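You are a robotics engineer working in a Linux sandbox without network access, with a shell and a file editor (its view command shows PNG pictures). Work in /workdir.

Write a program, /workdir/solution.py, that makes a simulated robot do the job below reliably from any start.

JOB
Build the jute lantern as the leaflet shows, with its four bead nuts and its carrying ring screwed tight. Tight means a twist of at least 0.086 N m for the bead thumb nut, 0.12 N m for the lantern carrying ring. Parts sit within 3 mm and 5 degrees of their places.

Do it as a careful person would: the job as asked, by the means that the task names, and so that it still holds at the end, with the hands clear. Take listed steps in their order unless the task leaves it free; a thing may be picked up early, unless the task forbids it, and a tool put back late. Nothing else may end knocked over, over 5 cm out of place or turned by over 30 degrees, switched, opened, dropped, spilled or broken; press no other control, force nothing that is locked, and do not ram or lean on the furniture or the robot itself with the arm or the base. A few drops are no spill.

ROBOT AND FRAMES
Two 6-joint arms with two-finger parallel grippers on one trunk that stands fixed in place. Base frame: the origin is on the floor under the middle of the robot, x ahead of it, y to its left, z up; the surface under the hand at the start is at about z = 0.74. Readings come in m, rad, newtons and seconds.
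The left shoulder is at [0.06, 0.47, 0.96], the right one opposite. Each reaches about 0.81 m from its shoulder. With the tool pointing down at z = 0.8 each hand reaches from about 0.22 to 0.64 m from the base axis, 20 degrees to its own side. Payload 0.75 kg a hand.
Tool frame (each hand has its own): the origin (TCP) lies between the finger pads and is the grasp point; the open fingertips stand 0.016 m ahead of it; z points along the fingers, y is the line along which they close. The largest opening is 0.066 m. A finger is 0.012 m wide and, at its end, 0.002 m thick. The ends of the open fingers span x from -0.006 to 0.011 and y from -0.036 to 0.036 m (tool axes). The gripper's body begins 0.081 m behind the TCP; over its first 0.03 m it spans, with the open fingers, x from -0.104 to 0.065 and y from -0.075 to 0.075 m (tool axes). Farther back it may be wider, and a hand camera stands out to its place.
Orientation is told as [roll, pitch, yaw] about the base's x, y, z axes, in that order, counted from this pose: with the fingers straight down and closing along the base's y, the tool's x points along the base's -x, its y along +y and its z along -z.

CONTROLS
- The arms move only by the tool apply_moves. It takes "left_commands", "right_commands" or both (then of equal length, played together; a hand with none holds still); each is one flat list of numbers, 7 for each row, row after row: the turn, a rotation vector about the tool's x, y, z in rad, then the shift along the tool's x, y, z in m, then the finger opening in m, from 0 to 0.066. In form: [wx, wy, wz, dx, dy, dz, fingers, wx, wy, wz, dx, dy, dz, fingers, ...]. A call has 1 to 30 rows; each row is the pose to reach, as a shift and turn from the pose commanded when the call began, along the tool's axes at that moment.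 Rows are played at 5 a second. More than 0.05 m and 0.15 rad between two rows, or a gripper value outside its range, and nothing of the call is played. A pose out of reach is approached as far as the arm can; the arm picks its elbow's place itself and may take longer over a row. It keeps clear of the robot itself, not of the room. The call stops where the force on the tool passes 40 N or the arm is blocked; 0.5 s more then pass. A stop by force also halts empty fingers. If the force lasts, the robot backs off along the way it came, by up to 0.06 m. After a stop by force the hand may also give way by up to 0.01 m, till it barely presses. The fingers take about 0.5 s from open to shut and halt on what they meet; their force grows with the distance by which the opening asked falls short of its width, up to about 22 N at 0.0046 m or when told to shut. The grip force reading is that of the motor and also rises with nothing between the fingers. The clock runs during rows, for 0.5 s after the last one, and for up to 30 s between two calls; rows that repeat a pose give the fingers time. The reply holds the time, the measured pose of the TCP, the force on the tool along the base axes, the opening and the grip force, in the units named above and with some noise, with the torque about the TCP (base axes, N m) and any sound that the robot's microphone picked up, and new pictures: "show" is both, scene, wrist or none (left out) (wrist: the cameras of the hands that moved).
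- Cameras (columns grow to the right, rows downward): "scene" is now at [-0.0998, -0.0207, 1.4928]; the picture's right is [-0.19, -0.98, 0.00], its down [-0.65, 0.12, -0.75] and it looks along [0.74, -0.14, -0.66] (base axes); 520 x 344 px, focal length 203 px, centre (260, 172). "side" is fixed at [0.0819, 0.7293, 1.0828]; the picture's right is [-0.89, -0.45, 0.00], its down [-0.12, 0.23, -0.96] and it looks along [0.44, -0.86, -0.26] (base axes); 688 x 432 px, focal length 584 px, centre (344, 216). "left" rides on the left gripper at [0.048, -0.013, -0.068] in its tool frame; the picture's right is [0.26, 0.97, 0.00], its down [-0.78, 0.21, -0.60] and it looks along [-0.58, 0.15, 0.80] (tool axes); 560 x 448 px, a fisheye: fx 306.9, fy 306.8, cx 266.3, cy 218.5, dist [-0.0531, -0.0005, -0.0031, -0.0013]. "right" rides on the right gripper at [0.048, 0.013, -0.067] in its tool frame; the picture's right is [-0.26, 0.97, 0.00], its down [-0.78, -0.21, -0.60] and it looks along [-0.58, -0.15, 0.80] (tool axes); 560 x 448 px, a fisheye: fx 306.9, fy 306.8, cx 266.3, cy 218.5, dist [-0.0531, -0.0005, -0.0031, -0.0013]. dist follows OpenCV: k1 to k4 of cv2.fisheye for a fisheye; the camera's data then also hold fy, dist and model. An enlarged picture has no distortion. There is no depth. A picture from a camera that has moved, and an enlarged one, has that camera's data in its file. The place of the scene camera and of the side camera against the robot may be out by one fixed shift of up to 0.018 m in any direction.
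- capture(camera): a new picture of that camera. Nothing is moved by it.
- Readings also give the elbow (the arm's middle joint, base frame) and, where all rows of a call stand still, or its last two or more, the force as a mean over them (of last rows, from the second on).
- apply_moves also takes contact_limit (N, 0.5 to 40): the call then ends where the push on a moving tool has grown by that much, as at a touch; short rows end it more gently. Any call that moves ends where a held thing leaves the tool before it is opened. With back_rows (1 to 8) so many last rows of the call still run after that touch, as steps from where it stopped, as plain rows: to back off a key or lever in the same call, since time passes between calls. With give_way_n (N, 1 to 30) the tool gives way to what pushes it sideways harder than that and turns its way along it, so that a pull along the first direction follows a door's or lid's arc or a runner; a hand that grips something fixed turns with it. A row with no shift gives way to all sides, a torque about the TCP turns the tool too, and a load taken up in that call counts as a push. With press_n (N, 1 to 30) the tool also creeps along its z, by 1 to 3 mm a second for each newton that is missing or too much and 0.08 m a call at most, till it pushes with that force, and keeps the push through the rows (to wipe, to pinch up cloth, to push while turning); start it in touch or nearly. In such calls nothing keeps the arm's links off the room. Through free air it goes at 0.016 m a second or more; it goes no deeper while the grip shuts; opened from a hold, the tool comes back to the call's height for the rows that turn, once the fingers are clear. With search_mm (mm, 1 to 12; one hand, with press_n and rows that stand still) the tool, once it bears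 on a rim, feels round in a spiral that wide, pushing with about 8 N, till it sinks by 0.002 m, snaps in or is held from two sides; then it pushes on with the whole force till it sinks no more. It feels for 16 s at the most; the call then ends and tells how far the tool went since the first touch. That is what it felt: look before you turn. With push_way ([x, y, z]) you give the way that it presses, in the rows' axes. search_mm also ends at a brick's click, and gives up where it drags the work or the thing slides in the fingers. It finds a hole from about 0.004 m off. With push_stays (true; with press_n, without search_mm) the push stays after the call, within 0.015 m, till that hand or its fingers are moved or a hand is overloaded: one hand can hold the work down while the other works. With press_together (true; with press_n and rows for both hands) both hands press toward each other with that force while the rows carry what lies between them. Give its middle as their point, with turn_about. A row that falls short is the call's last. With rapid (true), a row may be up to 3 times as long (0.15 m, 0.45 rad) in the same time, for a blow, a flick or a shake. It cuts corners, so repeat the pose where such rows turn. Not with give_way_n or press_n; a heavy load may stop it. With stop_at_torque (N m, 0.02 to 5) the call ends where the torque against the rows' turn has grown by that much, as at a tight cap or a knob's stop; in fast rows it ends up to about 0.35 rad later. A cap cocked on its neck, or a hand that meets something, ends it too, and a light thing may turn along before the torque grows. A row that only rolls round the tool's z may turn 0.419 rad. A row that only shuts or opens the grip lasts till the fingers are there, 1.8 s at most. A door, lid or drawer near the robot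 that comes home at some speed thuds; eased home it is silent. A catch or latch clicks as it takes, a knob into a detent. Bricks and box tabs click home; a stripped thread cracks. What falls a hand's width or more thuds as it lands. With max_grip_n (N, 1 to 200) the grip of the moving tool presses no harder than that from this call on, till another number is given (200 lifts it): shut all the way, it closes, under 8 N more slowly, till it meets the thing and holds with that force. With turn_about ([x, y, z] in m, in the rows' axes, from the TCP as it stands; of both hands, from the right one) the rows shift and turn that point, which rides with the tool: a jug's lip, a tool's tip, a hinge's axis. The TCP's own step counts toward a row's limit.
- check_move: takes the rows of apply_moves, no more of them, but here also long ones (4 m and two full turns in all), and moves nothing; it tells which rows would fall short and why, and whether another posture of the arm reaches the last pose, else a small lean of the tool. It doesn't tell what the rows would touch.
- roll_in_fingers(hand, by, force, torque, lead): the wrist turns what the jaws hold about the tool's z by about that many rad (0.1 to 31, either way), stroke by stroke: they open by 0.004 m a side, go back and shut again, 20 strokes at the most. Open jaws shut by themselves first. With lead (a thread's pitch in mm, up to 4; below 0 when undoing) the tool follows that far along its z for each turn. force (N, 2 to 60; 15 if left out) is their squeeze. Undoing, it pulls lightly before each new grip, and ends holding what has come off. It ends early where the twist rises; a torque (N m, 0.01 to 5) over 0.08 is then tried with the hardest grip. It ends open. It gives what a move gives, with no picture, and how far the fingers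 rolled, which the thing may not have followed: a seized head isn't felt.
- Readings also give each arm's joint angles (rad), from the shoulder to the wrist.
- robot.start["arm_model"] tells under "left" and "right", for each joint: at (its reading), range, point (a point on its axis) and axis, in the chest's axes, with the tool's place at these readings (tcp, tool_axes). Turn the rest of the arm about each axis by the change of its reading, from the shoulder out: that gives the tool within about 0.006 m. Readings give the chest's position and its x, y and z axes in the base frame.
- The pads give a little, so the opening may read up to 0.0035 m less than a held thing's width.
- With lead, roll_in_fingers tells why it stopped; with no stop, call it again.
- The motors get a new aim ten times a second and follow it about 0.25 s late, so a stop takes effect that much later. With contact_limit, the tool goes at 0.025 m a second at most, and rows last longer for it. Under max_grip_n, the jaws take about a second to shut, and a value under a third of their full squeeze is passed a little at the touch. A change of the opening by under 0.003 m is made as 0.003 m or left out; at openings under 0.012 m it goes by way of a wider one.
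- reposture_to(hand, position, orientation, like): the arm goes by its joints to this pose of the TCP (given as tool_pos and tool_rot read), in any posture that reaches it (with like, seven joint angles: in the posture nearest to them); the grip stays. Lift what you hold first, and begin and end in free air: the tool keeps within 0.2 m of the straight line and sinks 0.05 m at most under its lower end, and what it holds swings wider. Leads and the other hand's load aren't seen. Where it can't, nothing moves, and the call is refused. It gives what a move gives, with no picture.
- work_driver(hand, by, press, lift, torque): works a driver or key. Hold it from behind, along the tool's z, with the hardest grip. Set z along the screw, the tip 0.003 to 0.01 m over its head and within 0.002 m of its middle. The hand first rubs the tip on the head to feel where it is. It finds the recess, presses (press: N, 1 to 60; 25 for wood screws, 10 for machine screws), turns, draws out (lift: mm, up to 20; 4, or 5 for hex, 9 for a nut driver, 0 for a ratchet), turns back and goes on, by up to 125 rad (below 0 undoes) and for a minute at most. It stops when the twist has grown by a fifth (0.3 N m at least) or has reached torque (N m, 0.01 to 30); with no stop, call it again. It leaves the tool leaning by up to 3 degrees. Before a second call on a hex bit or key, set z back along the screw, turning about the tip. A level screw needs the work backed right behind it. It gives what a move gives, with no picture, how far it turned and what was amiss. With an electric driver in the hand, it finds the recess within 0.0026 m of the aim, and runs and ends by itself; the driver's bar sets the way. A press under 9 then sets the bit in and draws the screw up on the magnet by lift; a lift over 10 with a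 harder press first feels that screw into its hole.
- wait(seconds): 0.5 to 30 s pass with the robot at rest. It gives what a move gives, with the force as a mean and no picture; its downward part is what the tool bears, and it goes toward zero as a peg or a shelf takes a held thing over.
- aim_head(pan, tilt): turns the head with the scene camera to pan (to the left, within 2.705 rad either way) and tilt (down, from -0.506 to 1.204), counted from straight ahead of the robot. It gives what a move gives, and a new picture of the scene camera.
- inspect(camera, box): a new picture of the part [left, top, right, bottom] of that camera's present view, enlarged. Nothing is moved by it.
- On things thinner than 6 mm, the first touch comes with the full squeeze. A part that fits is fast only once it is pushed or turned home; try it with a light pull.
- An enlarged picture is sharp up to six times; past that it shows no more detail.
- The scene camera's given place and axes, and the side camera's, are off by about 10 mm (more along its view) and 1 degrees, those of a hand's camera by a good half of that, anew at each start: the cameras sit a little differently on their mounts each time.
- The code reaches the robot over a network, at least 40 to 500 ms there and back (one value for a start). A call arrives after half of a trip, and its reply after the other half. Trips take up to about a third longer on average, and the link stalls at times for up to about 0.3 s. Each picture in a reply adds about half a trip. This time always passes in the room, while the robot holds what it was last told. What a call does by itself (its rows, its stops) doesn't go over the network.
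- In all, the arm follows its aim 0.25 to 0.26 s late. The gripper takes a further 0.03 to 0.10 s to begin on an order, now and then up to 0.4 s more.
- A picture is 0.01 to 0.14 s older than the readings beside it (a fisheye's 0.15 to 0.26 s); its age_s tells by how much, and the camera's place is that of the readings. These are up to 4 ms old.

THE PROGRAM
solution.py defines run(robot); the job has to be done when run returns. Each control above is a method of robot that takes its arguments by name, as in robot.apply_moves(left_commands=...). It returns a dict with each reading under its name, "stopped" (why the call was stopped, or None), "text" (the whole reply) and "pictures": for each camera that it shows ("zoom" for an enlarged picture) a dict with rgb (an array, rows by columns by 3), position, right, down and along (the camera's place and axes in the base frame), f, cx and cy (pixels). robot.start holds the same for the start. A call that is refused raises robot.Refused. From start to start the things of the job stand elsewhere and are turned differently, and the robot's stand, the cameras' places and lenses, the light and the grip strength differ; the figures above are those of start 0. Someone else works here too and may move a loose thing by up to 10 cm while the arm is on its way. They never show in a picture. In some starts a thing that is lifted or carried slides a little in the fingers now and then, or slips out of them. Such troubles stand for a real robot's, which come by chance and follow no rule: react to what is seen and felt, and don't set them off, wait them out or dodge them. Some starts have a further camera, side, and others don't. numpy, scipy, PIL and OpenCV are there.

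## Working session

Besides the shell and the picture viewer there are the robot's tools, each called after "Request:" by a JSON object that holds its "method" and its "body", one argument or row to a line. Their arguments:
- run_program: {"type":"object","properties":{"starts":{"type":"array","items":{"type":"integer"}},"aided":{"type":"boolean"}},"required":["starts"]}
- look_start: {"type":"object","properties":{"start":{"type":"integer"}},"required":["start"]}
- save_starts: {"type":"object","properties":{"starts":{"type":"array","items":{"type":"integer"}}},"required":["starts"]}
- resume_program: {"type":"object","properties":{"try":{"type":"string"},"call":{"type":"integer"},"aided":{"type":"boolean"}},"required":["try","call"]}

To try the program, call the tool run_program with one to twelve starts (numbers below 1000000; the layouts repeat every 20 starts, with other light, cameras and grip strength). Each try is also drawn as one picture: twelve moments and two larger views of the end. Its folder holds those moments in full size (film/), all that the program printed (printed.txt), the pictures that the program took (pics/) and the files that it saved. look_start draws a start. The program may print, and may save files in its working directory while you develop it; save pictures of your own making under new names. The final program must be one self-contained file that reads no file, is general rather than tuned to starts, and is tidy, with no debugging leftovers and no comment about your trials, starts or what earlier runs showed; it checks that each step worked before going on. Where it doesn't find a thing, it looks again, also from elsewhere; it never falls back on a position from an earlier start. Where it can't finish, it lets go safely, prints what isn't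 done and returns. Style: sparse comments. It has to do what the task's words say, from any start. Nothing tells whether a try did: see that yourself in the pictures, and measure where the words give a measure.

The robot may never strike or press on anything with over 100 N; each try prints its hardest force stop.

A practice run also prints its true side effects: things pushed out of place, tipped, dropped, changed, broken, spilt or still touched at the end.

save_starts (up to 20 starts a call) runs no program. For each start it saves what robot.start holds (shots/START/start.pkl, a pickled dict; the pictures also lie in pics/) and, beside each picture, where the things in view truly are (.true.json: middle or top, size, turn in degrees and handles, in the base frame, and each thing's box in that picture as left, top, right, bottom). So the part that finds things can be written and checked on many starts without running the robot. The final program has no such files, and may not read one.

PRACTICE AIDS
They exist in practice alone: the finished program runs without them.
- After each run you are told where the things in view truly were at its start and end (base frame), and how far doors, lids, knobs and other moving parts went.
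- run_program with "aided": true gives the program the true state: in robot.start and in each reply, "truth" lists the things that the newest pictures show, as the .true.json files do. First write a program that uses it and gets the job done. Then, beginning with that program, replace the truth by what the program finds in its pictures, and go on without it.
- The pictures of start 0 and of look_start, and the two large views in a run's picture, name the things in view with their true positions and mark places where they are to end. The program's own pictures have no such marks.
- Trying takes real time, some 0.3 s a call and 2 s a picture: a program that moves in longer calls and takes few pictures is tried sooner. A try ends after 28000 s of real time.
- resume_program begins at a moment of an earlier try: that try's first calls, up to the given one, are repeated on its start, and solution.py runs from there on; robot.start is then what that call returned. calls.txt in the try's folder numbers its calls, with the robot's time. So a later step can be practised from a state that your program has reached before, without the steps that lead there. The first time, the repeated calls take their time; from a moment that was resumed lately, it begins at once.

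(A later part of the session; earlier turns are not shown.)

Request:
{"method": "run_program", "body": {
  "starts": [64,70,81,69,71,72,62,74,75,68,76,77]
}}

```text
start 64: the program ran to its end; ended at 1454 s after 753 calls; force stops 0; side effects: none; picture: runs/017_start64/film.png
truly, at the start (base frame, m): brass candle socket middle [0.318, 0.289, 0.758], turned -17.0 degrees; battery candle middle [0.399, -0.422, 0.777], turned 87.0 degrees; grooved lantern post middle [0.325, 0.105, 0.802], turned 90.0 degrees; grooved lantern post middle [0.325, 0.04, 0.802], turned -180.0 degrees; grooved lantern post middle [0.325, -0.23, 0.802], turned 90.0 degrees; grooved lantern post middle [0.325, -0.295, 0.802], turned -180.0 degrees; rosette panel middle [0.435, 0.24, 0.8], turned -90.0 degrees; rosette panel middle [0.535, -0.43, 0.8], turned -90.0 degrees; lattice panel middle [0.435, -0.43, 0.8], turned -90.0 degrees; lattice panel middle [0.535, 0.24, 0.8], turned -90.0 degrees; lantern top plate middle [0.49, 0.095, 0.761], turned -90.0 degrees; lantern roof middle [0.486, -0.259, 0.787], turned -170.0 degrees; bead thumb nut middle [0.289, -0.081, 0.756], turned 90.0 degrees; bead thumb nut middle [0.282, -0.168, 0.756], turned 173.0 degrees; bead thumb nut middle [0.375, -0.319, 0.756], turned 107.0 degrees; bead thumb nut middle [0.266, -0.282, 0.756], turned -115.0 degrees
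truly, at the end (base frame, m): brass candle socket middle [0.318, 0.289, 0.758], turned -17.0 degrees; battery candle middle [0.399, -0.422, 0.777], turned 87.0 degrees; grooved lantern post middle [0.409, -0.142, 0.814], turned 0.0 degrees; grooved lantern post middle [0.408, -0.049, 0.814], turned -90.0 degrees; grooved lantern post middle [0.501, -0.049, 0.814], turned -180.0 degrees; grooved lantern post middle [0.501, -0.141, 0.814], turned 90.0 degrees; rosette panel middle [0.435, 0.24, 0.8], turned -90.0 degrees; rosette panel middle [0.535, -0.43, 0.8], turned -90.0 degrees; lattice panel middle [0.435, -0.43, 0.8], turned -90.0 degrees; lattice panel middle [0.535, 0.24, 0.8], turned -90.0 degrees; lantern top plate middle [0.455, -0.096, 0.871], turned -180.0 degrees; lantern roof middle [0.455, -0.096, 0.906], turned -180.0 degrees; bead thumb nut middle [0.289, -0.081, 0.756], turned 90.0 degrees; bead thumb nut middle [0.282, -0.168, 0.756], turned 173.0 degrees; bead thumb nut middle [0.375, -0.319, 0.756], turned 107.0 degrees; bead thumb nut middle [0.266, -0.282, 0.756], turned -115.0 degrees
^^^^^^^^^^^^^^^^^^^^^^^^^^^^^^^^^^^^^^^
  File "solution.py", line 16, in play
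    if STATE['t']>1450: raise RuntimeError('time')
                        ^^^^^^^^^^^^^^^^^^^^^^^^^^
RuntimeError: time

calls 753 robot s 1452.5 cpu 149 MB 255

start 70: the program ran to its end; ended at 1452 s after 701 calls; force stops 0; side effects: none; picture: runs/017_start70/film.png
truly, at the start (base frame, m): brass candle socket middle [0.304, 0.162, 0.758], turned 35.0 degrees; battery candle middle [0.495, -0.505, 0.777], turned 107.0 degrees; grooved lantern post middle [0.325, 0.005, 0.802], turned 90.0 degrees; grooved lantern post middle [0.325, -0.06, 0.802], turned 180.0 degrees; grooved lantern post middle [0.325, -0.33, 0.802], turned 90.0 degrees; grooved lantern post middle [0.325, -0.395, 0.802], turned 180.0 degrees; rosette panel middle [0.435, 0.14, 0.8], turned -90.0 degrees; rosette panel middle [0.535, -0.53, 0.8], turned -90.0 degrees; lattice panel middle [0.435, -0.53, 0.8], turned -90.0 degrees; lattice panel middle [0.535, 0.14, 0.8], turned -90.0 degrees; lantern top plate middle [0.49, -0.005, 0.761], turned -90.0 degrees; lantern roof middle [0.49, -0.385, 0.787], turned -90.0 degrees; bead thumb nut middle [0.282, -0.054, 0.756], turned 174.0 degrees; bead thumb nut middle [0.376, -0.35, 0.756], turned 25.0 degrees; bead thumb nut middle [0.383, -0.424, 0.756], turned 162.0 degrees; bead thumb nut middle [0.343, -0.447, 0.756], turned 36.0 degrees
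truly, at the end (base frame, m): brass candle socket middle [0.304, 0.162, 0.758], turned 35.0 degrees; battery candle middle [0.495, -0.505, 0.777], turned 107.0 degrees; grooved lantern post middle [0.408, -0.24, 0.814], turned 0.0 degrees; grooved lantern post middle [0.409, -0.148, 0.814], turned -90.0 degrees; grooved lantern post middle [0.5, -0.149, 0.814], turned -180.0 degrees; grooved lantern post middle [0.5, -0.241, 0.814], turned 90.0 degrees; rosette panel middle [0.435, 0.14, 0.8], turned -90.0 degrees; rosette panel middle [0.535, -0.53, 0.8], turned -90.0 degrees; lattice panel middle [0.435, -0.53, 0.8], turned -90.0 degrees; lattice panel middle [0.535, 0.14, 0.8], turned -90.0 degrees; lantern top plate middle [0.455, -0.195, 0.871], turned 180.0 degrees; lantern roof middle [0.454, -0.195, 0.906], turned -90.0 degrees; bead thumb nut middle [0.282, -0.054, 0.756], turned 174.0 degrees; bead thumb nut middle [0.376, -0.35, 0.756], turned 25.0 degrees; bead thumb nut middle [0.383, -0.424, 0.756], turned 162.0 degrees; bead thumb nut middle [0.343, -0.447, 0.756], turned 36.0 degrees
^^^^^^^^^^^^^^^^^^^^^^^^^^^^^^^^^^^^^^^
  File "solution.py", line 16, in play
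    if STATE['t']>1450: raise RuntimeError('time')
                        ^^^^^^^^^^^^^^^^^^^^^^^^^^
RuntimeError: time

calls 701 robot s 1452.1 cpu 137 MB 257

start 81: the program ran to its end; ended at 1452 s after 1379 calls; force stops 0; side effects: ln ring is still touched; picture: runs/017_start81/film.png
truly, at the start (base frame, m): brass candle socket middle [0.478, 0.235, 0.758], turned -5.0 degrees; battery candle middle [0.479, -0.422, 0.777], turned 36.0 degrees; grooved lantern post middle [0.425, 0.155, 0.802], turned 90.0 degrees; grooved lantern post middle [0.425, 0.09, 0.802], turned 180.0 degrees; grooved lantern post middle [0.425, -0.18, 0.802], turned 90.0 degrees; grooved lantern post middle [0.425, -0.245, 0.802], turned 180.0 degrees; rosette panel middle [0.535, 0.29, 0.8], turned -90.0 degrees; rosette panel middle [0.635, -0.38, 0.8], turned -90.0 degrees; lattice panel middle [0.535, -0.38, 0.8], turned -90.0 degrees; lattice panel middle [0.635, 0.29, 0.8], turned -90.0 degrees; lantern top plate middle [0.59, 0.145, 0.761], turned -90.0 degrees; lantern roof middle [0.579, -0.22, 0.787], turned -73.0 degrees; bead thumb nut middle [0.356, 0.261, 0.752], turned 158.0 degrees; bead thumb nut middle [0.368, -0.042, 0.756], turned -43.0 degrees; bead thumb nut middle [0.38, 0.18, 0.756], turned 96.0 degrees; bead thumb nut middle [0.347, -0.162, 0.75], turned -97.0 degrees
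truly, at the end (base frame, m): brass candle socket middle [0.478, 0.235, 0.758], turned -5.0 degrees; battery candle middle [0.479, -0.422, 0.777], turned 36.0 degrees; grooved lantern post middle [0.602, 0.003, 0.814], turned 180.0 degrees; grooved lantern post middle [0.511, 0.003, 0.814], turned -90.0 degrees; grooved lantern post middle [0.51, -0.09, 0.814], turned 0.0 degrees; grooved lantern post middle [0.602, -0.09, 0.814], turned 90.0 degrees; rosette panel middle [0.535, 0.29, 0.8], turned -90.0 degrees; rosette panel middle [0.635, -0.38, 0.8], turned -90.0 degrees; lattice panel middle [0.535, -0.38, 0.8], turned -90.0 degrees; lattice panel middle [0.635, 0.29, 0.8], turned -90.0 degrees; lantern top plate middle [0.557, -0.043, 0.871], turned -180.0 degrees; lantern roof middle [0.554, -0.029, 0.912], turned 8.0 degrees; bead thumb nut middle [0.356, 0.261, 0.752], turned 158.0 degrees; bead thumb nut middle [0.368, -0.042, 0.756], turned -43.0 degrees; bead thumb nut middle [0.38, 0.18, 0.756], turned 96.0 degrees; bead thumb nut middle [0.347, -0.162, 0.75], turned -97.0 degrees
)
    ~~~~~~~~~^^^^^^^^^^^^^^^^^^^^^^^^
  File "solution.py", line 16, in play
    if STATE['t']>1450: raise RuntimeError('time')
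                        ^^^^^^^^^^^^^^^^^^^^^^^^^^
RuntimeError: time

calls 1379 robot s 1451.7 cpu 203 MB 255

start 69: the program ran to its end; ended at 1451 s after 1391 calls; force stops 0; side effects: ln roof is still touched; picture: runs/017_start69/film.png
truly, at the start (base frame, m): brass candle socket middle [0.411, 0.255, 0.756], turned 133.0 degrees; battery candle middle [0.375, -0.405, 0.777], turned 113.0 degrees; grooved lantern post middle [0.375, 0.055, 0.802], turned 90.0 degrees; grooved lantern post middle [0.375, -0.01, 0.802], turned -180.0 degrees; grooved lantern post middle [0.375, -0.28, 0.802], turned 90.0 degrees; grooved lantern post middle [0.375, -0.345, 0.802], turned -180.0 degrees; rosette panel middle [0.485, 0.19, 0.8], turned -90.0 degrees; rosette panel middle [0.585, -0.48, 0.8], turned -90.0 degrees; lattice panel middle [0.485, -0.48, 0.8], turned -90.0 degrees; lattice panel middle [0.585, 0.19, 0.8], turned -90.0 degrees; lantern top plate middle [0.54, 0.045, 0.761], turned -90.0 degrees; lantern roof middle [0.527, -0.324, 0.787], turned 89.0 degrees; bead thumb nut middle [0.297, 0.056, 0.75], turned 90.0 degrees; bead thumb nut middle [0.328, -0.103, 0.756], turned 16.0 degrees; bead thumb nut middle [0.319, -0.383, 0.756], turned -94.0 degrees; bead thumb nut middle [0.321, -0.482, 0.756], turned 24.0 degrees
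truly, at the end (base frame, m): brass candle socket middle [0.411, 0.258, 0.755], turned 133.0 degrees; battery candle middle [0.376, -0.405, 0.777], turned 113.0 degrees; grooved lantern post middle [0.461, -0.189, 0.814], turned 0.0 degrees; grooved lantern post middle [0.461, -0.097, 0.814], turned -90.0 degrees; grooved lantern post middle [0.553, -0.097, 0.814], turned -180.0 degrees; grooved lantern post middle [0.553, -0.189, 0.814], turned 90.0 degrees; rosette panel middle [0.485, 0.191, 0.8], turned -90.0 degrees; rosette panel middle [0.586, -0.479, 0.8], turned -90.0 degrees; lattice panel middle [0.486, -0.479, 0.8], turned -90.0 degrees; lattice panel middle [0.585, 0.191, 0.8], turned -90.0 degrees; lantern top plate middle [0.507, -0.143, 0.871], turned 0.0 degrees; lantern roof middle [0.509, -0.139, 0.909], turned -2.0 degrees; bead thumb nut middle [0.297, 0.056, 0.75], turned 90.0 degrees; bead thumb nut middle [0.329, -0.103, 0.756], turned 16.0 degrees; bead thumb nut middle [0.32, -0.383, 0.756], turned -94.0 degrees; bead thumb nut middle [0.322, -0.482, 0.756], turned 24.0 degrees
)
    ~~~~~~~~~^^^^^^^^^^^^^^^^^^^^^^^^
  File "solution.py", line 16, in play
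    if STATE['t']>1450: raise RuntimeError('time')
                        ^^^^^^^^^^^^^^^^^^^^^^^^^^
RuntimeError: time

calls 1391 robot s 1451.4 cpu 166 MB 229

start 71: the program ran to its end; ended at 1451 s after 980 calls; force stops 0; side effects: ln roof is still touched; picture: runs/017_start71/film.png
truly, at the start (base frame, m): brass candle socket middle [0.367, 0.172, 0.758], turned 49.0 degrees; battery candle middle [0.432, -0.607, 0.768], turned 13.0 degrees; grooved lantern post middle [0.325, 0.005, 0.802], turned 90.0 degrees; grooved lantern post middle [0.325, -0.06, 0.802], turned -180.0 degrees; grooved lantern post middle [0.325, -0.33, 0.802], turned 90.0 degrees; grooved lantern post middle [0.325, -0.395, 0.802], turned -180.0 degrees; rosette panel middle [0.435, 0.14, 0.8], turned -90.0 degrees; rosette panel middle [0.535, -0.53, 0.8], turned -90.0 degrees; lattice panel middle [0.435, -0.53, 0.8], turned -90.0 degrees; lattice panel middle [0.535, 0.14, 0.8], turned -90.0 degrees; lantern top plate middle [0.49, -0.005, 0.761], turned -90.0 degrees; lantern roof middle [0.454, -0.382, 0.787], turned 27.0 degrees; bead thumb nut middle [0.275, 0.008, 0.756], turned -115.0 degrees; bead thumb nut middle [0.269, -0.139, 0.756], turned -109.0 degrees; bead thumb nut middle [0.311, -0.284, 0.756], turned -127.0 degrees; bead thumb nut middle [0.301, -0.185, 0.756], turned -100.0 degrees
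truly, at the end (base frame, m): brass candle socket middle [0.367, 0.173, 0.758], turned 49.0 degrees; battery candle middle [0.432, -0.607, 0.768], turned 13.0 degrees; grooved lantern post middle [0.41, -0.24, 0.814], turned 0.0 degrees; grooved lantern post middle [0.502, -0.24, 0.814], turned 90.0 degrees; grooved lantern post middle [0.503, -0.147, 0.814], turned -180.0 degrees; grooved lantern post middle [0.411, -0.147, 0.814], turned -90.0 degrees; rosette panel middle [0.435, 0.141, 0.8], turned -90.0 degrees; rosette panel middle [0.536, -0.529, 0.8], turned -90.0 degrees; lattice panel middle [0.436, -0.529, 0.8], turned -90.0 degrees; lattice panel middle [0.535, 0.141, 0.8], turned -90.0 degrees; lantern top plate middle [0.457, -0.193, 0.871], turned -180.0 degrees; lantern roof middle [0.469, -0.204, 0.917], turned -99.0 degrees; bead thumb nut middle [0.276, 0.009, 0.756], turned -115.0 degrees; bead thumb nut middle [0.27, -0.138, 0.756], turned -109.0 degrees; bead thumb nut middle [0.312, -0.283, 0.756], turned -127.0 degrees; bead thumb nut middle [0.302, -0.184, 0.756], turned -100.0 degrees
)
    ~~~~~~~~~^^^^^^^^^^^^^^^^^^^^^^^^
  File "solution.py", line 16, in play
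    if STATE['t']>1450: raise RuntimeError('time')
                        ^^^^^^^^^^^^^^^^^^^^^^^^^^
RuntimeError: time

calls 980 robot s 1451.2 cpu 143 MB 228

start 72: the program ran to its end; ended at 1451 s after 1105 calls; force stops 0; side effects: ln roof is still touched; picture: runs/017_start72/film.png
truly, at the start (base frame, m): brass candle socket middle [0.369, 0.286, 0.758], turned -25.0 degrees; battery candle middle [0.437, -0.428, 0.777], turned 16.0 degrees; grooved lantern post middle [0.375, 0.155, 0.802], turned 90.0 degrees; grooved lantern post middle [0.375, 0.09, 0.802], turned 180.0 degrees; grooved lantern post middle [0.375, -0.18, 0.802], turned 90.0 degrees; grooved lantern post middle [0.375, -0.245, 0.802], turned 180.0 degrees; rosette panel middle [0.485, 0.29, 0.8], turned -90.0 degrees; rosette panel middle [0.585, -0.38, 0.8], turned -90.0 degrees; lattice panel middle [0.485, -0.38, 0.8], turned -90.0 degrees; lattice panel middle [0.585, 0.29, 0.8], turned -90.0 degrees; lantern top plate middle [0.54, 0.145, 0.761], turned -90.0 degrees; lantern roof middle [0.54, -0.235, 0.787], turned -90.0 degrees; bead thumb nut middle [0.331, -0.095, 0.756], turned 130.0 degrees; bead thumb nut middle [0.336, -0.03, 0.756], turned 25.0 degrees; bead thumb nut middle [0.437, -0.248, 0.756], turned 115.0 degrees; bead thumb nut middle [0.317, -0.194, 0.756], turned 72.0 degrees
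truly, at the end (base frame, m): brass candle socket middle [0.369, 0.287, 0.758], turned -25.0 degrees; battery candle middle [0.437, -0.427, 0.777], turned 16.0 degrees; grooved lantern post middle [0.46, 0.003, 0.814], turned -90.0 degrees; grooved lantern post middle [0.552, 0.003, 0.814], turned 180.0 degrees; grooved lantern post middle [0.46, -0.089, 0.814], turned 0.0 degrees; grooved lantern post middle [0.552, -0.09, 0.814], turned 90.0 degrees; rosette panel middle [0.485, 0.291, 0.8], turned -90.0 degrees; rosette panel middle [0.585, -0.379, 0.8], turned -90.0 degrees; lattice panel middle [0.485, -0.379, 0.8], turned -90.0 degrees; lattice panel middle [0.585, 0.291, 0.8], turned -90.0 degrees; lantern top plate middle [0.507, -0.043, 0.871], turned -180.0 degrees; lantern roof middle [0.501, -0.026, 0.919], turned -82.0 degrees; bead thumb nut middle [0.331, -0.094, 0.756], turned 130.0 degrees; bead thumb nut middle [0.336, -0.029, 0.756], turned 25.0 degrees; bead thumb nut middle [0.437, -0.247, 0.756], turned 115.0 degrees; bead thumb nut middle [0.317, -0.193, 0.756], turned 72.0 degrees
)
    ~~~~~~~~~^^^^^^^^^^^^^^^^^^^^^^^^
  File "solution.py", line 16, in play
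    if STATE['t']>1450: raise RuntimeError('time')
                        ^^^^^^^^^^^^^^^^^^^^^^^^^^
RuntimeError: time

calls 1105 robot s 1451.1 cpu 136 MB 227

start 62: the program ran to its end; ended at 1188 s after 690 calls; force stops 0; side effects: none; picture: runs/017_start62/film.png
truly, at the start (base frame, m): brass candle socket middle [0.398, 0.289, 0.758], turned 88.0 degrees; battery candle middle [0.505, -0.459, 0.768], turned 65.0 degrees; grooved lantern post middle [0.425, 0.155, 0.802], turned 90.0 degrees; grooved lantern post middle [0.425, 0.09, 0.802], turned 180.0 degrees; grooved lantern post middle [0.425, -0.18, 0.802], turned 90.0 degrees; grooved lantern post middle [0.425, -0.245, 0.802], turned 180.0 degrees; rosette panel middle [0.535, 0.29, 0.8], turned -90.0 degrees; rosette panel middle [0.635, -0.38, 0.8], turned -90.0 degrees; lattice panel middle [0.535, -0.38, 0.8], turned -90.0 degrees; lattice panel middle [0.635, 0.29, 0.8], turned -90.0 degrees; lantern top plate middle [0.59, 0.145, 0.761], turned -90.0 degrees; lantern roof middle [0.536, -0.204, 0.787], turned -4.0 degrees; bead thumb nut middle [0.388, -0.141, 0.756], turned 80.0 degrees; bead thumb nut middle [0.4, -0.068, 0.756], turned 150.0 degrees; bead thumb nut middle [0.388, 0.05, 0.756], turned 169.0 degrees; bead thumb nut middle [0.421, -0.295, 0.756], turned 177.0 degrees
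truly, at the end (base frame, m): brass candle socket middle [0.556, -0.046, 0.77], turned -66.0 degrees; battery candle middle [0.557, -0.046, 0.793], turned 5.0 degrees; grooved lantern post middle [0.602, 0.001, 0.814], turned -180.0 degrees; grooved lantern post middle [0.51, -0.092, 0.814], turned 0.0 degrees; grooved lantern post middle [0.603, -0.091, 0.814], turned 90.0 degrees; grooved lantern post middle [0.509, 0.0, 0.814], turned -90.0 degrees; rosette panel middle [0.536, 0.29, 0.8], turned -90.0 degrees; rosette panel middle [0.636, -0.38, 0.8], turned -90.0 degrees; lattice panel middle [0.536, -0.38, 0.8], turned -90.0 degrees; lattice panel middle [0.636, 0.29, 0.8], turned -90.0 degrees; lantern top plate middle [0.591, 0.145, 0.761], turned -90.0 degrees; lantern roof middle [0.537, -0.204, 0.787], turned -3.0 degrees; bead thumb nut middle [0.389, -0.141, 0.756], turned 80.0 degrees; bead thumb nut middle [0.401, -0.068, 0.756], turned 150.0 degrees; bead thumb nut middle [0.389, 0.05, 0.756], turned 169.0 degrees; bead thumb nut middle [0.422, -0.295, 0.756], turned 177.0 degrees
calls 690 robot s 1187.6 cpu 129 MB 260

start 74: the program ran to its end; ended at 1193 s after 734 calls; force stops 0; side effects: none; picture: runs/017_start74/film.png
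truly, at the start (base frame, m): brass candle socket middle [0.633, 0.218, 0.758], turned -167.0 degrees; battery candle middle [0.406, -0.354, 0.777], turned -108.0 degrees; grooved lantern post middle [0.375, 0.105, 0.802], turned 90.0 degrees; grooved lantern post middle [0.375, 0.04, 0.802], turned -180.0 degrees; grooved lantern post middle [0.375, -0.23, 0.802], turned 90.0 degrees; grooved lantern post middle [0.375, -0.295, 0.802], turned -180.0 degrees; rosette panel middle [0.485, 0.24, 0.8], turned -90.0 degrees; rosette panel middle [0.585, -0.43, 0.8], turned -90.0 degrees; lattice panel middle [0.485, -0.43, 0.8], turned -90.0 degrees; lattice panel middle [0.585, 0.24, 0.8], turned -90.0 degrees; lantern top plate middle [0.54, 0.095, 0.761], turned -90.0 degrees; lantern roof middle [0.548, -0.27, 0.787], turned -80.0 degrees; bead thumb nut middle [0.324, -0.031, 0.756], turned 28.0 degrees; bead thumb nut middle [0.306, -0.38, 0.752], turned 60.0 degrees; bead thumb nut middle [0.325, -0.289, 0.756], turned -138.0 degrees; bead thumb nut middle [0.3, 0.094, 0.75], turned 87.0 degrees
truly, at the end (base frame, m): brass candle socket middle [0.504, -0.095, 0.77], turned -142.0 degrees; battery candle middle [0.505, -0.095, 0.793], turned 72.0 degrees; grooved lantern post middle [0.459, -0.141, 0.814], turned 0.0 degrees; grooved lantern post middle [0.458, -0.049, 0.814], turned -89.0 degrees; grooved lantern post middle [0.551, -0.049, 0.814], turned 180.0 degrees; grooved lantern post middle [0.551, -0.141, 0.814], turned 89.0 degrees; rosette panel middle [0.459, -0.095, 0.816], turned -90.0 degrees; rosette panel middle [0.551, -0.096, 0.816], turned -90.0 degrees; lattice panel middle [0.505, -0.048, 0.816], turned 0.0 degrees; lattice panel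 middle [0.506, -0.141, 0.816], turned 180.0 degrees; lantern top plate middle [0.54, 0.095, 0.761], turned -90.0 degrees; lantern roof middle [0.548, -0.27, 0.787], turned -80.0 degrees; bead thumb nut middle [0.324, -0.031, 0.756], turned 28.0 degrees; bead thumb nut middle [0.305, -0.38, 0.752], turned 59.0 degrees; bead thumb nut middle [0.325, -0.289, 0.756], turned -138.0 degrees; bead thumb nut middle [0.3, 0.094, 0.75], turned 87.0 degrees
calls 734 robot s 1192.5 cpu 134 MB 266

start 75: the program ran to its end; ended at 356 s after 203 calls; force stops 0; side effects: none; picture: runs/017_start75/film.png
truly, at the start (base frame, m): brass candle socket middle [0.426, 0.233, 0.758], turned 72.0 degrees; battery candle middle [0.688, -0.343, 0.759], turned 85.0 degrees; grooved lantern post middle [0.375, 0.155, 0.802], turned 90.0 degrees; grooved lantern post middle [0.375, 0.09, 0.802], turned -180.0 degrees; grooved lantern post middle [0.375, -0.18, 0.802], turned 90.0 degrees; grooved lantern post middle [0.375, -0.245, 0.802], turned -180.0 degrees; rosette panel middle [0.485, 0.29, 0.8], turned -90.0 degrees; rosette panel middle [0.585, -0.38, 0.8], turned -90.0 degrees; lattice panel middle [0.485, -0.38, 0.8], turned -90.0 degrees; lattice panel middle [0.585, 0.29, 0.8], turned -90.0 degrees; lantern top plate middle [0.54, 0.145, 0.761], turned -90.0 degrees; lantern roof middle [0.528, -0.211, 0.787], turned -15.0 degrees; bead thumb nut middle [0.319, -0.101, 0.756], turned -73.0 degrees; bead thumb nut middle [0.334, 0.138, 0.756], turned -166.0 degrees; bead thumb nut middle [0.306, -0.172, 0.752], turned -63.0 degrees; bead thumb nut middle [0.33, 0.021, 0.756], turned 30.0 degrees
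truly, at the end (base frame, m): brass candle socket middle [0.505, -0.046, 0.77], turned -62.0 degrees; battery candle middle [0.688, -0.343, 0.759], turned 85.0 degrees; grooved lantern post middle [0.375, 0.155, 0.802], turned 90.0 degrees; grooved lantern post middle [0.375, 0.09, 0.802], turned -180.0 degrees; grooved lantern post middle [0.375, -0.18, 0.802], turned 90.0 degrees; grooved lantern post middle [0.375, -0.245, 0.802], turned -180.0 degrees; rosette panel middle [0.485, 0.29, 0.8], turned -90.0 degrees; rosette panel middle [0.585, -0.38, 0.8], turned -90.0 degrees; lattice panel middle [0.485, -0.38, 0.8], turned -90.0 degrees; lattice panel middle [0.585, 0.29, 0.8], turned -90.0 degrees; lantern top plate middle [0.54, 0.145, 0.761], turned -90.0 degrees; lantern roof middle [0.528, -0.211, 0.787], turned -15.0 degrees; bead thumb nut middle [0.319, -0.101, 0.756], turned -73.0 degrees; bead thumb nut middle [0.334, 0.138, 0.756], turned -166.0 degrees; bead thumb nut middle [0.306, -0.172, 0.752], turned -62.0 degrees; bead thumb nut middle [0.33, 0.021, 0.756], turned 30.0 degrees
attempt % 2 == 0)
  File "/workdir/src/j_job.py", line 174, in fetch
    raise Trouble(f'no hand can bring the {part.name} to its place')
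<run_path>.Trouble: no hand can bring the candle to its place

calls 203 robot s 352.5 cpu 72 MB 262

start 68: the program ran to its end; ended at 1135 s after 741 calls; force stops 0; side effects: none; picture: runs/017_start68/film.png
truly, at the start (base frame, m): brass candle socket middle [0.43, 0.163, 0.758], turned 139.0 degrees; battery candle middle [0.681, -0.378, 0.777], turned -42.0 degrees; grooved lantern post middle [0.425, 0.105, 0.802], turned 90.0 degrees; grooved lantern post middle [0.425, 0.04, 0.802], turned -180.0 degrees; grooved lantern post middle [0.425, -0.23, 0.802], turned 90.0 degrees; grooved lantern post middle [0.425, -0.295, 0.802], turned -180.0 degrees; rosette panel middle [0.535, 0.24, 0.8], turned -90.0 degrees; rosette panel middle [0.635, -0.43, 0.8], turned -90.0 degrees; lattice panel middle [0.535, -0.43, 0.8], turned -90.0 degrees; lattice panel middle [0.635, 0.24, 0.8], turned -90.0 degrees; lantern top plate middle [0.59, 0.095, 0.761], turned -90.0 degrees; lantern roof middle [0.58, -0.242, 0.787], turned -176.0 degrees; bead thumb nut middle [0.355, -0.161, 0.752], turned -115.0 degrees; bead thumb nut middle [0.376, 0.032, 0.756], turned 67.0 degrees; bead thumb nut middle [0.425, -0.182, 0.756], turned 46.0 degrees; bead thumb nut middle [0.377, -0.444, 0.756], turned -105.0 degrees
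truly, at the end (base frame, m): brass candle socket middle [0.554, -0.096, 0.77], turned 147.0 degrees; battery candle middle [0.555, -0.096, 0.793], turned -50.0 degrees; grooved lantern post middle [0.508, -0.141, 0.814], turned 0.0 degrees; grooved lantern post middle [0.509, -0.049, 0.814], turned -90.0 degrees; grooved lantern post middle [0.601, -0.05, 0.814], turned 180.0 degrees; grooved lantern post middle [0.6, -0.142, 0.814], turned 90.0 degrees; rosette panel middle [0.6, -0.097, 0.816], turned -91.0 degrees; rosette panel middle [0.508, -0.095, 0.816], turned -91.0 degrees; lattice panel middle [0.556, -0.049, 0.816], turned 178.0 degrees; lattice panel middle [0.635, 0.24, 0.8], turned -90.0 degrees; lantern top plate middle [0.59, 0.095, 0.761], turned -90.0 degrees; lantern roof middle [0.58, -0.242, 0.787], turned -176.0 degrees; bead thumb nut middle [0.355, -0.16, 0.752], turned -117.0 degrees; bead thumb nut middle [0.376, 0.032, 0.756], turned 67.0 degrees; bead thumb nut middle [0.425, -0.182, 0.756], turned 46.0 degrees; bead thumb nut middle [0.377, -0.444, 0.756], turned -105.0 degrees
calls 741 robot s 1135.2 cpu 140 MB 261

start 76: the program ran to its end; ended at 1179 s after 704 calls; force stops 0; side effects: none; picture: runs/017_start76/film.png
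truly, at the start (base frame, m): brass candle socket middle [0.441, 0.238, 0.758], turned 126.0 degrees; battery candle middle [0.414, -0.401, 0.777], turned -47.0 degrees; grooved lantern post middle [0.425, 0.055, 0.802], turned 90.0 degrees; grooved lantern post middle [0.425, -0.01, 0.802], turned 180.0 degrees; grooved lantern post middle [0.425, -0.28, 0.802], turned 90.0 degrees; grooved lantern post middle [0.425, -0.345, 0.802], turned 180.0 degrees; rosette panel middle [0.535, 0.19, 0.8], turned -90.0 degrees; rosette panel middle [0.635, -0.48, 0.8], turned -90.0 degrees; lattice panel middle [0.535, -0.48, 0.8], turned -90.0 degrees; lattice panel middle [0.635, 0.19, 0.8], turned -90.0 degrees; lantern top plate middle [0.59, 0.045, 0.761], turned -90.0 degrees; lantern roof middle [0.556, -0.336, 0.787], turned -113.0 degrees; bead thumb nut middle [0.356, -0.033, 0.752], turned 101.0 degrees; bead thumb nut middle [0.47, 0.087, 0.756], turned -6.0 degrees; bead thumb nut middle [0.425, -0.102, 0.756], turned 169.0 degrees; bead thumb nut middle [0.384, 0.076, 0.756], turned -162.0 degrees
truly, at the end (base frame, m): brass candle socket middle [0.556, -0.145, 0.77], turned 56.0 degrees; battery candle middle [0.556, -0.144, 0.793], turned -55.0 degrees; grooved lantern post middle [0.509, -0.19, 0.814], turned -2.0 degrees; grooved lantern post middle [0.51, -0.098, 0.814], turned -90.0 degrees; grooved lantern post middle [0.602, -0.099, 0.814], turned 179.0 degrees; grooved lantern post middle [0.6, -0.192, 0.814], turned 89.0 degrees; rosette panel middle [0.51, -0.144, 0.816], turned -91.0 degrees; rosette panel middle [0.601, -0.146, 0.816], turned 89.0 degrees; lattice panel middle [0.557, -0.098, 0.816], turned 179.0 degrees; lattice panel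 middle [0.635, 0.19, 0.8], turned -90.0 degrees; lantern top plate middle [0.59, 0.045, 0.761], turned -90.0 degrees; lantern roof middle [0.556, -0.336, 0.787], turned -113.0 degrees; bead thumb nut middle [0.356, -0.032, 0.752], turned 101.0 degrees; bead thumb nut middle [0.47, 0.087, 0.756], turned -5.0 degrees; bead thumb nut middle [0.425, -0.102, 0.756], turned 169.0 degrees; bead thumb nut middle [0.384, 0.076, 0.756], turned -162.0 degrees
calls 704 robot s 1178.4 cpu 131 MB 250

start 77: the program ran to its end; ended at 1143 s after 721 calls; force stops 0; side effects: none; picture: runs/017_start77/film.png
truly, at the start (base frame, m): brass candle socket middle [0.312, 0.372, 0.758], turned 97.0 degrees; battery candle middle [0.356, -0.28, 0.777], turned 178.0 degrees; grooved lantern post middle [0.325, 0.205, 0.802], turned 90.0 degrees; grooved lantern post middle [0.325, 0.14, 0.802], turned 180.0 degrees; grooved lantern post middle [0.325, -0.13, 0.802], turned 90.0 degrees; grooved lantern post middle [0.325, -0.195, 0.802], turned 180.0 degrees; rosette panel middle [0.435, 0.34, 0.8], turned -90.0 degrees; rosette panel middle [0.535, -0.33, 0.8], turned -90.0 degrees; lattice panel middle [0.435, -0.33, 0.8], turned -90.0 degrees; lattice panel middle [0.535, 0.34, 0.8], turned -90.0 degrees; lantern top plate middle [0.49, 0.195, 0.761], turned -90.0 degrees; lantern roof middle [0.49, -0.185, 0.787], turned -90.0 degrees; bead thumb nut middle [0.381, 0.198, 0.756], turned 106.0 degrees; bead thumb nut middle [0.274, -0.068, 0.756], turned -133.0 degrees; bead thumb nut middle [0.279, -0.194, 0.756], turned -140.0 degrees; bead thumb nut middle [0.294, -0.235, 0.756], turned 1.0 degrees
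truly, at the end (base frame, m): brass candle socket middle [0.456, 0.004, 0.77], turned -127.0 degrees; battery candle middle [0.457, 0.003, 0.793], turned -2.0 degrees; grooved lantern post middle [0.502, 0.051, 0.814], turned -180.0 degrees; grooved lantern post middle [0.409, 0.05, 0.814], turned -90.0 degrees; grooved lantern post middle [0.409, -0.041, 0.814], turned 0.0 degrees; grooved lantern post middle [0.502, -0.041, 0.814], turned 90.0 degrees; rosette panel middle [0.503, 0.005, 0.816], turned 90.0 degrees; rosette panel middle [0.41, 0.004, 0.816], turned -90.0 degrees; lattice panel middle [0.455, -0.041, 0.816], turned 0.0 degrees; lattice panel middle [0.455, 0.05, 0.816], turned 1.0 degrees; lantern top plate middle [0.49, 0.195, 0.761], turned -90.0 degrees; lantern roof middle [0.49, -0.185, 0.787], turned -90.0 degrees; bead thumb nut middle [0.381, 0.198, 0.756], turned 106.0 degrees; bead thumb nut middle [0.274, -0.068, 0.756], turned -133.0 degrees; bead thumb nut middle [0.279, -0.194, 0.756], turned -141.0 degrees; bead thumb nut middle [0.294, -0.235, 0.756], turned 1.0 degrees
calls 721 robot s 1142.4 cpu 132 MB 252
```

```bash
cd /workdir; cat > tools/ev <<'E'
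#!/bin/bash
# ev RUN from-pattern [n] [extra pattern]: events only
sed -n "/${2:-STEP}/,\$p" /workdir/runs/$1/log.txt | grep -E "STEP|TROUBLE|PLACED|PLAN|STOPPED|HUNT|GONE|ARC|FINAL|Error|${4:-zzz}" | sed -E 's/\[ +/[/g; s/ +/ /g; s/([0-9])\.([0-9])[0-9]+/\1.\2/g; s/-0\.0?([] ])/0\1/g; s/([[ ])0\.0?([] ])/\10\2/g; s/([0-9])\.([] ])/\1\2/g; s/ \]/]/g' | cut -c1-${W:-130} | head -${3:-60}
E
chmod +x tools/ev; tools/ev 017_start64 "STEP 15" 50 "insert|FOUND|EXAM|grip "; echo; tools/ev 017_start72 "STEP 15" 44 "insert|FOUND|EXAM|grip |STROKE"
```

```text
[386 615s] STEP 15 roof
[394 640s] GONE roof [32.1 -164.5 -0.6] 0.8 1.0
[394 640s] FOUND roof 0.8 0.8 0.8 p[31.1 -164.2 0.4] lean[0.2 0] yaw10.3
[394 640s] EXAMINED roof p[31.1 -164.1 0.4] lean[0.2 -0.1] yaw10.3
[394 640s] PLAN roof 0 pick right
[399 653s] grip roof 21.2 22.0 [0 0 0 -0.1 0.4 0]
[401 655s] PLAN roof 0 insert right
[412 672s] insert roof h 20.2 due inf misses 0 [0.9 2.4 -0.8 -2.4 -2.1] [-0.1 0.1 0]
[422 680s] insert roof h 4.7 due 6.0 misses 0 [1.0 -0.1 -0.9 0.5 -1.7] [0.2 -0.2 0]
[431 687s] insert roof h 1.5 due 1.3 misses 0 [2.0 1.4 -5.5 4.2 5.8] [0.1 0 0]
[441 696s] insert roof h 0.4 due 1.7 misses 1 [0.1 4.4 -0.2 3.9 3.6] [-0.1 0 0]
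[448 707s] PLACED roof 0.8 1.9 1.5 4.7
[448 707s] STEP 16 ring
[457 729s] GONE ring [-159.7 -274.1 11.2] 1.0 0.9
[458 729s] FOUND ring 0.6 0.8 1.0 p[-161.1 -272.7 14.1] lean[0 -56.1] yaw1.1
[458 729s] EXAMINED ring p[-161.0 -272.7 14.1] lean[0 -56.1] yaw0.8
[458 729s] PLAN ring 0.8 pick right
[466 750s] grip ring 22.8 24.0 [0 0.0 -0.3 0.3 -0.1 0.9]
[468 752s] PLAN ring 0.6 insert right
[477 773s] insert ring h 8.3 due inf misses 0 [-1.8 0.2 0.5 0.7 -3.5] [0.1 0.1 0.1]
[488 784s] insert ring h 0.8 due 1.2 misses 0 [2.1 -0.2 -0.7 -0.5 -2.7] [0 0.0 0.1]
[501 792s] PLACED ring 0.2 0.7 -4.7 4.5
[501 792s] TROUBLE Trouble('the ring does not sit in its place')
[507 815s] HUNT [110 -80 10] ['ring']
[512 828s] HUNT [30 360 10] ['ring']
[518 846s] HUNT [130 -360 10] ['ring']
[525 863s] FOUND ring 0.4 0.1 0.1 p[310.0 -349.0 5.5] lean[-31.4 -46.4] yaw-32.6
[525 863s] HUNT [130 320 10] ['ring']
[532 885s] HUNT [150 -160 10] ['ring']
[540 905s] FOUND ring 0.2 0 0.6 p[218.1 -390.2 5.4] lean[35.7 42.6] yaw139.2
[540 905s] HUNT [30 140 10] ['ring']
[546 925s] HUNT [150 -80 10] ['ring']
[553 945s] HUNT [-30 -280 10] ['ring']
[557 953s] GONE candle [-55.0 -328.1 -0.2] 1.0 0.9
[558 953s] FOUND candle 0.7 0.8 1.0 p[-56.7 -328.8 -0.8] lean[0.1 0.9] yaw-0.1
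[559 953s] FOUND ring 0.2 0.1 0.3 p[-26.2 -478.4 5.0] lean[-44.7 -34.4] yaw-52.4
[559 953s] HUNT [30 240 10] ['ring']
[565 972s] HUNT [150 0 10] ['ring']
[571 989s] HUNT [-210 -120 10] ['ring']
[575 997s] HUNT [-210 120 10] ['ring']
[581 1016s] HUNT [-210 320 10] ['ring']
[585 1024s] HUNT [150 -200 10] ['ring']
[591 1041s] TROUBLE Trouble('no ring is in sight')
[595 1050s] HUNT [110 -80 10] ['ring']
[600 1063s] HUNT [30 360 10] ['ring']
[606 1081s] HUNT [110 -380 10] ['ring']
[613 1097s] FOUND ring 0.1 0.3 1.0 p[248.2 -399.9 5.1] lean[56.3 0.5] yaw91.1
[613 1097s] HUNT [130 320 10] ['ring']
[619 1117s] HUNT [-30 -280 10] ['ring']
[625 1134s] HUNT [150 -160 10] ['ring']

[420 654s] STEP 15 roof
[429 684s] GONE roof [36.1 -190.3 -0.4] 0.9 1.0
[429 684s] FOUND roof 0.8 0.9 0.9 p[35.0 -190.3 0.3] lean[0.2 0] yaw0.0
[429 684s] EXAMINED roof p[35.1 -190.2 0.4] lean[0 0] yaw0.0
[429 684s] PLAN roof 0 pick right
[436 701s] grip roof 21.3 22.0 [0 -0.3 -0.1 1.5 0.5 1.3]
[438 704s] PLAN roof 0 insert right
[449 720s] insert roof h 19.6 due inf misses 0 [5.0 2.4 1.4 0.8 8.9] [-0.1 0.2 0]
[463 733s] insert roof h 4.1 due 6.0 misses 0 [2.9 1.9 1.3 3.5 2.9] [-0.2 0.2 0]
[478 748s] insert roof h 4.3 due 6.0 misses 1 [-2.2 2.4 -5.0 -3.5 -5.6] [-0.1 0.2 0]
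[488 758s] insert roof h 6.4 due 6.0 misses 2 [0.6 0 -0.9 0.2 -0.9] [-0.2 0.2 0]
[498 766s] insert roof h 4.5 due 6.0 misses 3 [-3.5 3.8 -2.2 -2.6 -0.4] [-0.3 0.1 0]
[513 782s] insert roof h 5.3 due 7.6 misses 4 [-0.6 0 0.7 2.6 -5.6] [-0.3 0.2 0]
[522 790s] insert roof h 3.5 due 1.3 misses 0 [-1.5 1.5 0.2 3.3 -4.7] [-0.3 0.2 0]
[533 799s] insert roof h 2.6 due 3.1 misses 1 [-3.0 2.2 -1.6 -1.1 -6.8] [-0.3 0.2 0]
[548 814s] insert roof h 3.7 due 6.0 misses 2 [-3.0 1.7 -3.5 -2.8 -7.8] [-0.2 0.2 0]
[563 829s] insert roof h 5.1 due 6.0 misses 3 [-0.5 -0.6 -1.3 2.3 -5.0] [-0.1 0.1 0]
[572 836s] insert roof h 4.8 due 1.3 misses 0 [2.1 -1.4 0.9 4.6 -1.2] [-0.2 0.1 0]
[583 850s] insert roof h 6.4 due 6.0 misses 1 [-1.5 1.8 0.1 -1.1 -1.2] [0 0.2 0]
[589 856s] insert roof h 6.9 due 6.4 misses 2 [0.3 -1.0 -0.3 1.3 1.4] [-0.1 0.3 0]
[597 865s] insert roof h 7.1 due 6.0 misses 3 [-1.2 0.9 -1.1 -1.7 -1.5] [-0.2 0.3 0]
[604 872s] insert roof h 7.9 due 6.1 misses 4 [0.2 -1.4 0.4 1.9 2.7] [-0.1 0.3 0]
[613 881s] insert roof h 6.3 due 6.9 misses 5 [-0.7 1.4 -0.8 0.3 -2.0] [0 0.2 0]
[624 893s] insert roof h 7.0 due 6.0 misses 6 [0.7 -0.6 0 1.2 3.6] [-0.1 0.2 0]
[632 902s] insert roof h 6.4 due 6.0 misses 7 [-0.3 0.6 -0.6 -0.9 -3.1] [-0.1 0.3 0]
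[643 914s] insert roof h 7.0 due 6.0 misses 8 [0.5 -1.1 0 2.4 3.0] [-0.1 0.3 0]
[650 921s] insert roof h 6.8 due 6.0 misses 9 [0.6 -0.4 0.2 0 1.8] [-0.1 0.2 0]
[659 930s] insert roof h 6.2 due 6.0 misses 10 [-0.4 0.9 -0.3 -0.4 -3.5] [-0.1 0.1 0]
[668 940s] insert roof h 6.6 due 6.0 misses 11 [0.2 -0.6 -0.6 2.6 2.2] [-0.1 0.3 0]
[678 951s] insert roof h 6.2 due 6.0 misses 12 [1.1 -0.8 0.4 1.2 1.1] [-0.2 0.2 0]
[689 963s] insert roof h 6.1 due 6.0 misses 13 [-0.6 0.9 -0.7 1.1 -2.1] [0 0.3 0]
[700 976s] insert roof h 6.3 due 6.0 misses 14 [-0.8 0.3 -1.8 -1.5 -1.2] [-0.2 0.3 0]
[700 976s] TROUBLE Trouble('the roof does not go in')
[702 980s] PLAN roof 1.6 set_down right
[715 1007s] TROUBLE Trouble('something lies under the roof')
[717 1010s] PLAN roof 0 insert right
[728 1027s] insert roof h 20.6 due inf misses 0 [5.1 0 4.4 6.5 12.5] [-0.2 0.1 0]
[741 1039s] insert roof h 9.6 due 6.0 misses 0 [-4.1 2.0 -3.9 -12.7 -9.4] [-0.1 0.2 0]
[756 1055s] insert roof h 9.4 due 12.0 misses 1 [-1.2 -0.7 -0.9 -1.8 0] [-0.2 0.2 0]
[762 1063s] insert roof h 8.8 due 6.0 misses 0 [0.1 -0.3 -0.5 1 1.4] [-0.2 0.3 0.1]
[773 1075s] insert roof h 8.9 due 6.8 misses 1 [-1.0 0.6 0 0.6 0.5] [0 0.4 0.1]
[782 1085s] insert roof h 8.4 due 7.5 misses 2 [0.6 -0.2 -0.4 1.0 0.3] [-0.1 0.3 0.1]
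[791 1094s] insert roof h 8.6 due 6.4 misses 3 [0 0.1 -0.5 0.8 0.5] [-0.1 0.3 0.1]
[802 1106s] insert roof h 8.8 due 6.6 misses 4 [0.2 -0.4 0.2 0.3 1.6] [-0.2 0.4 0.1]
```

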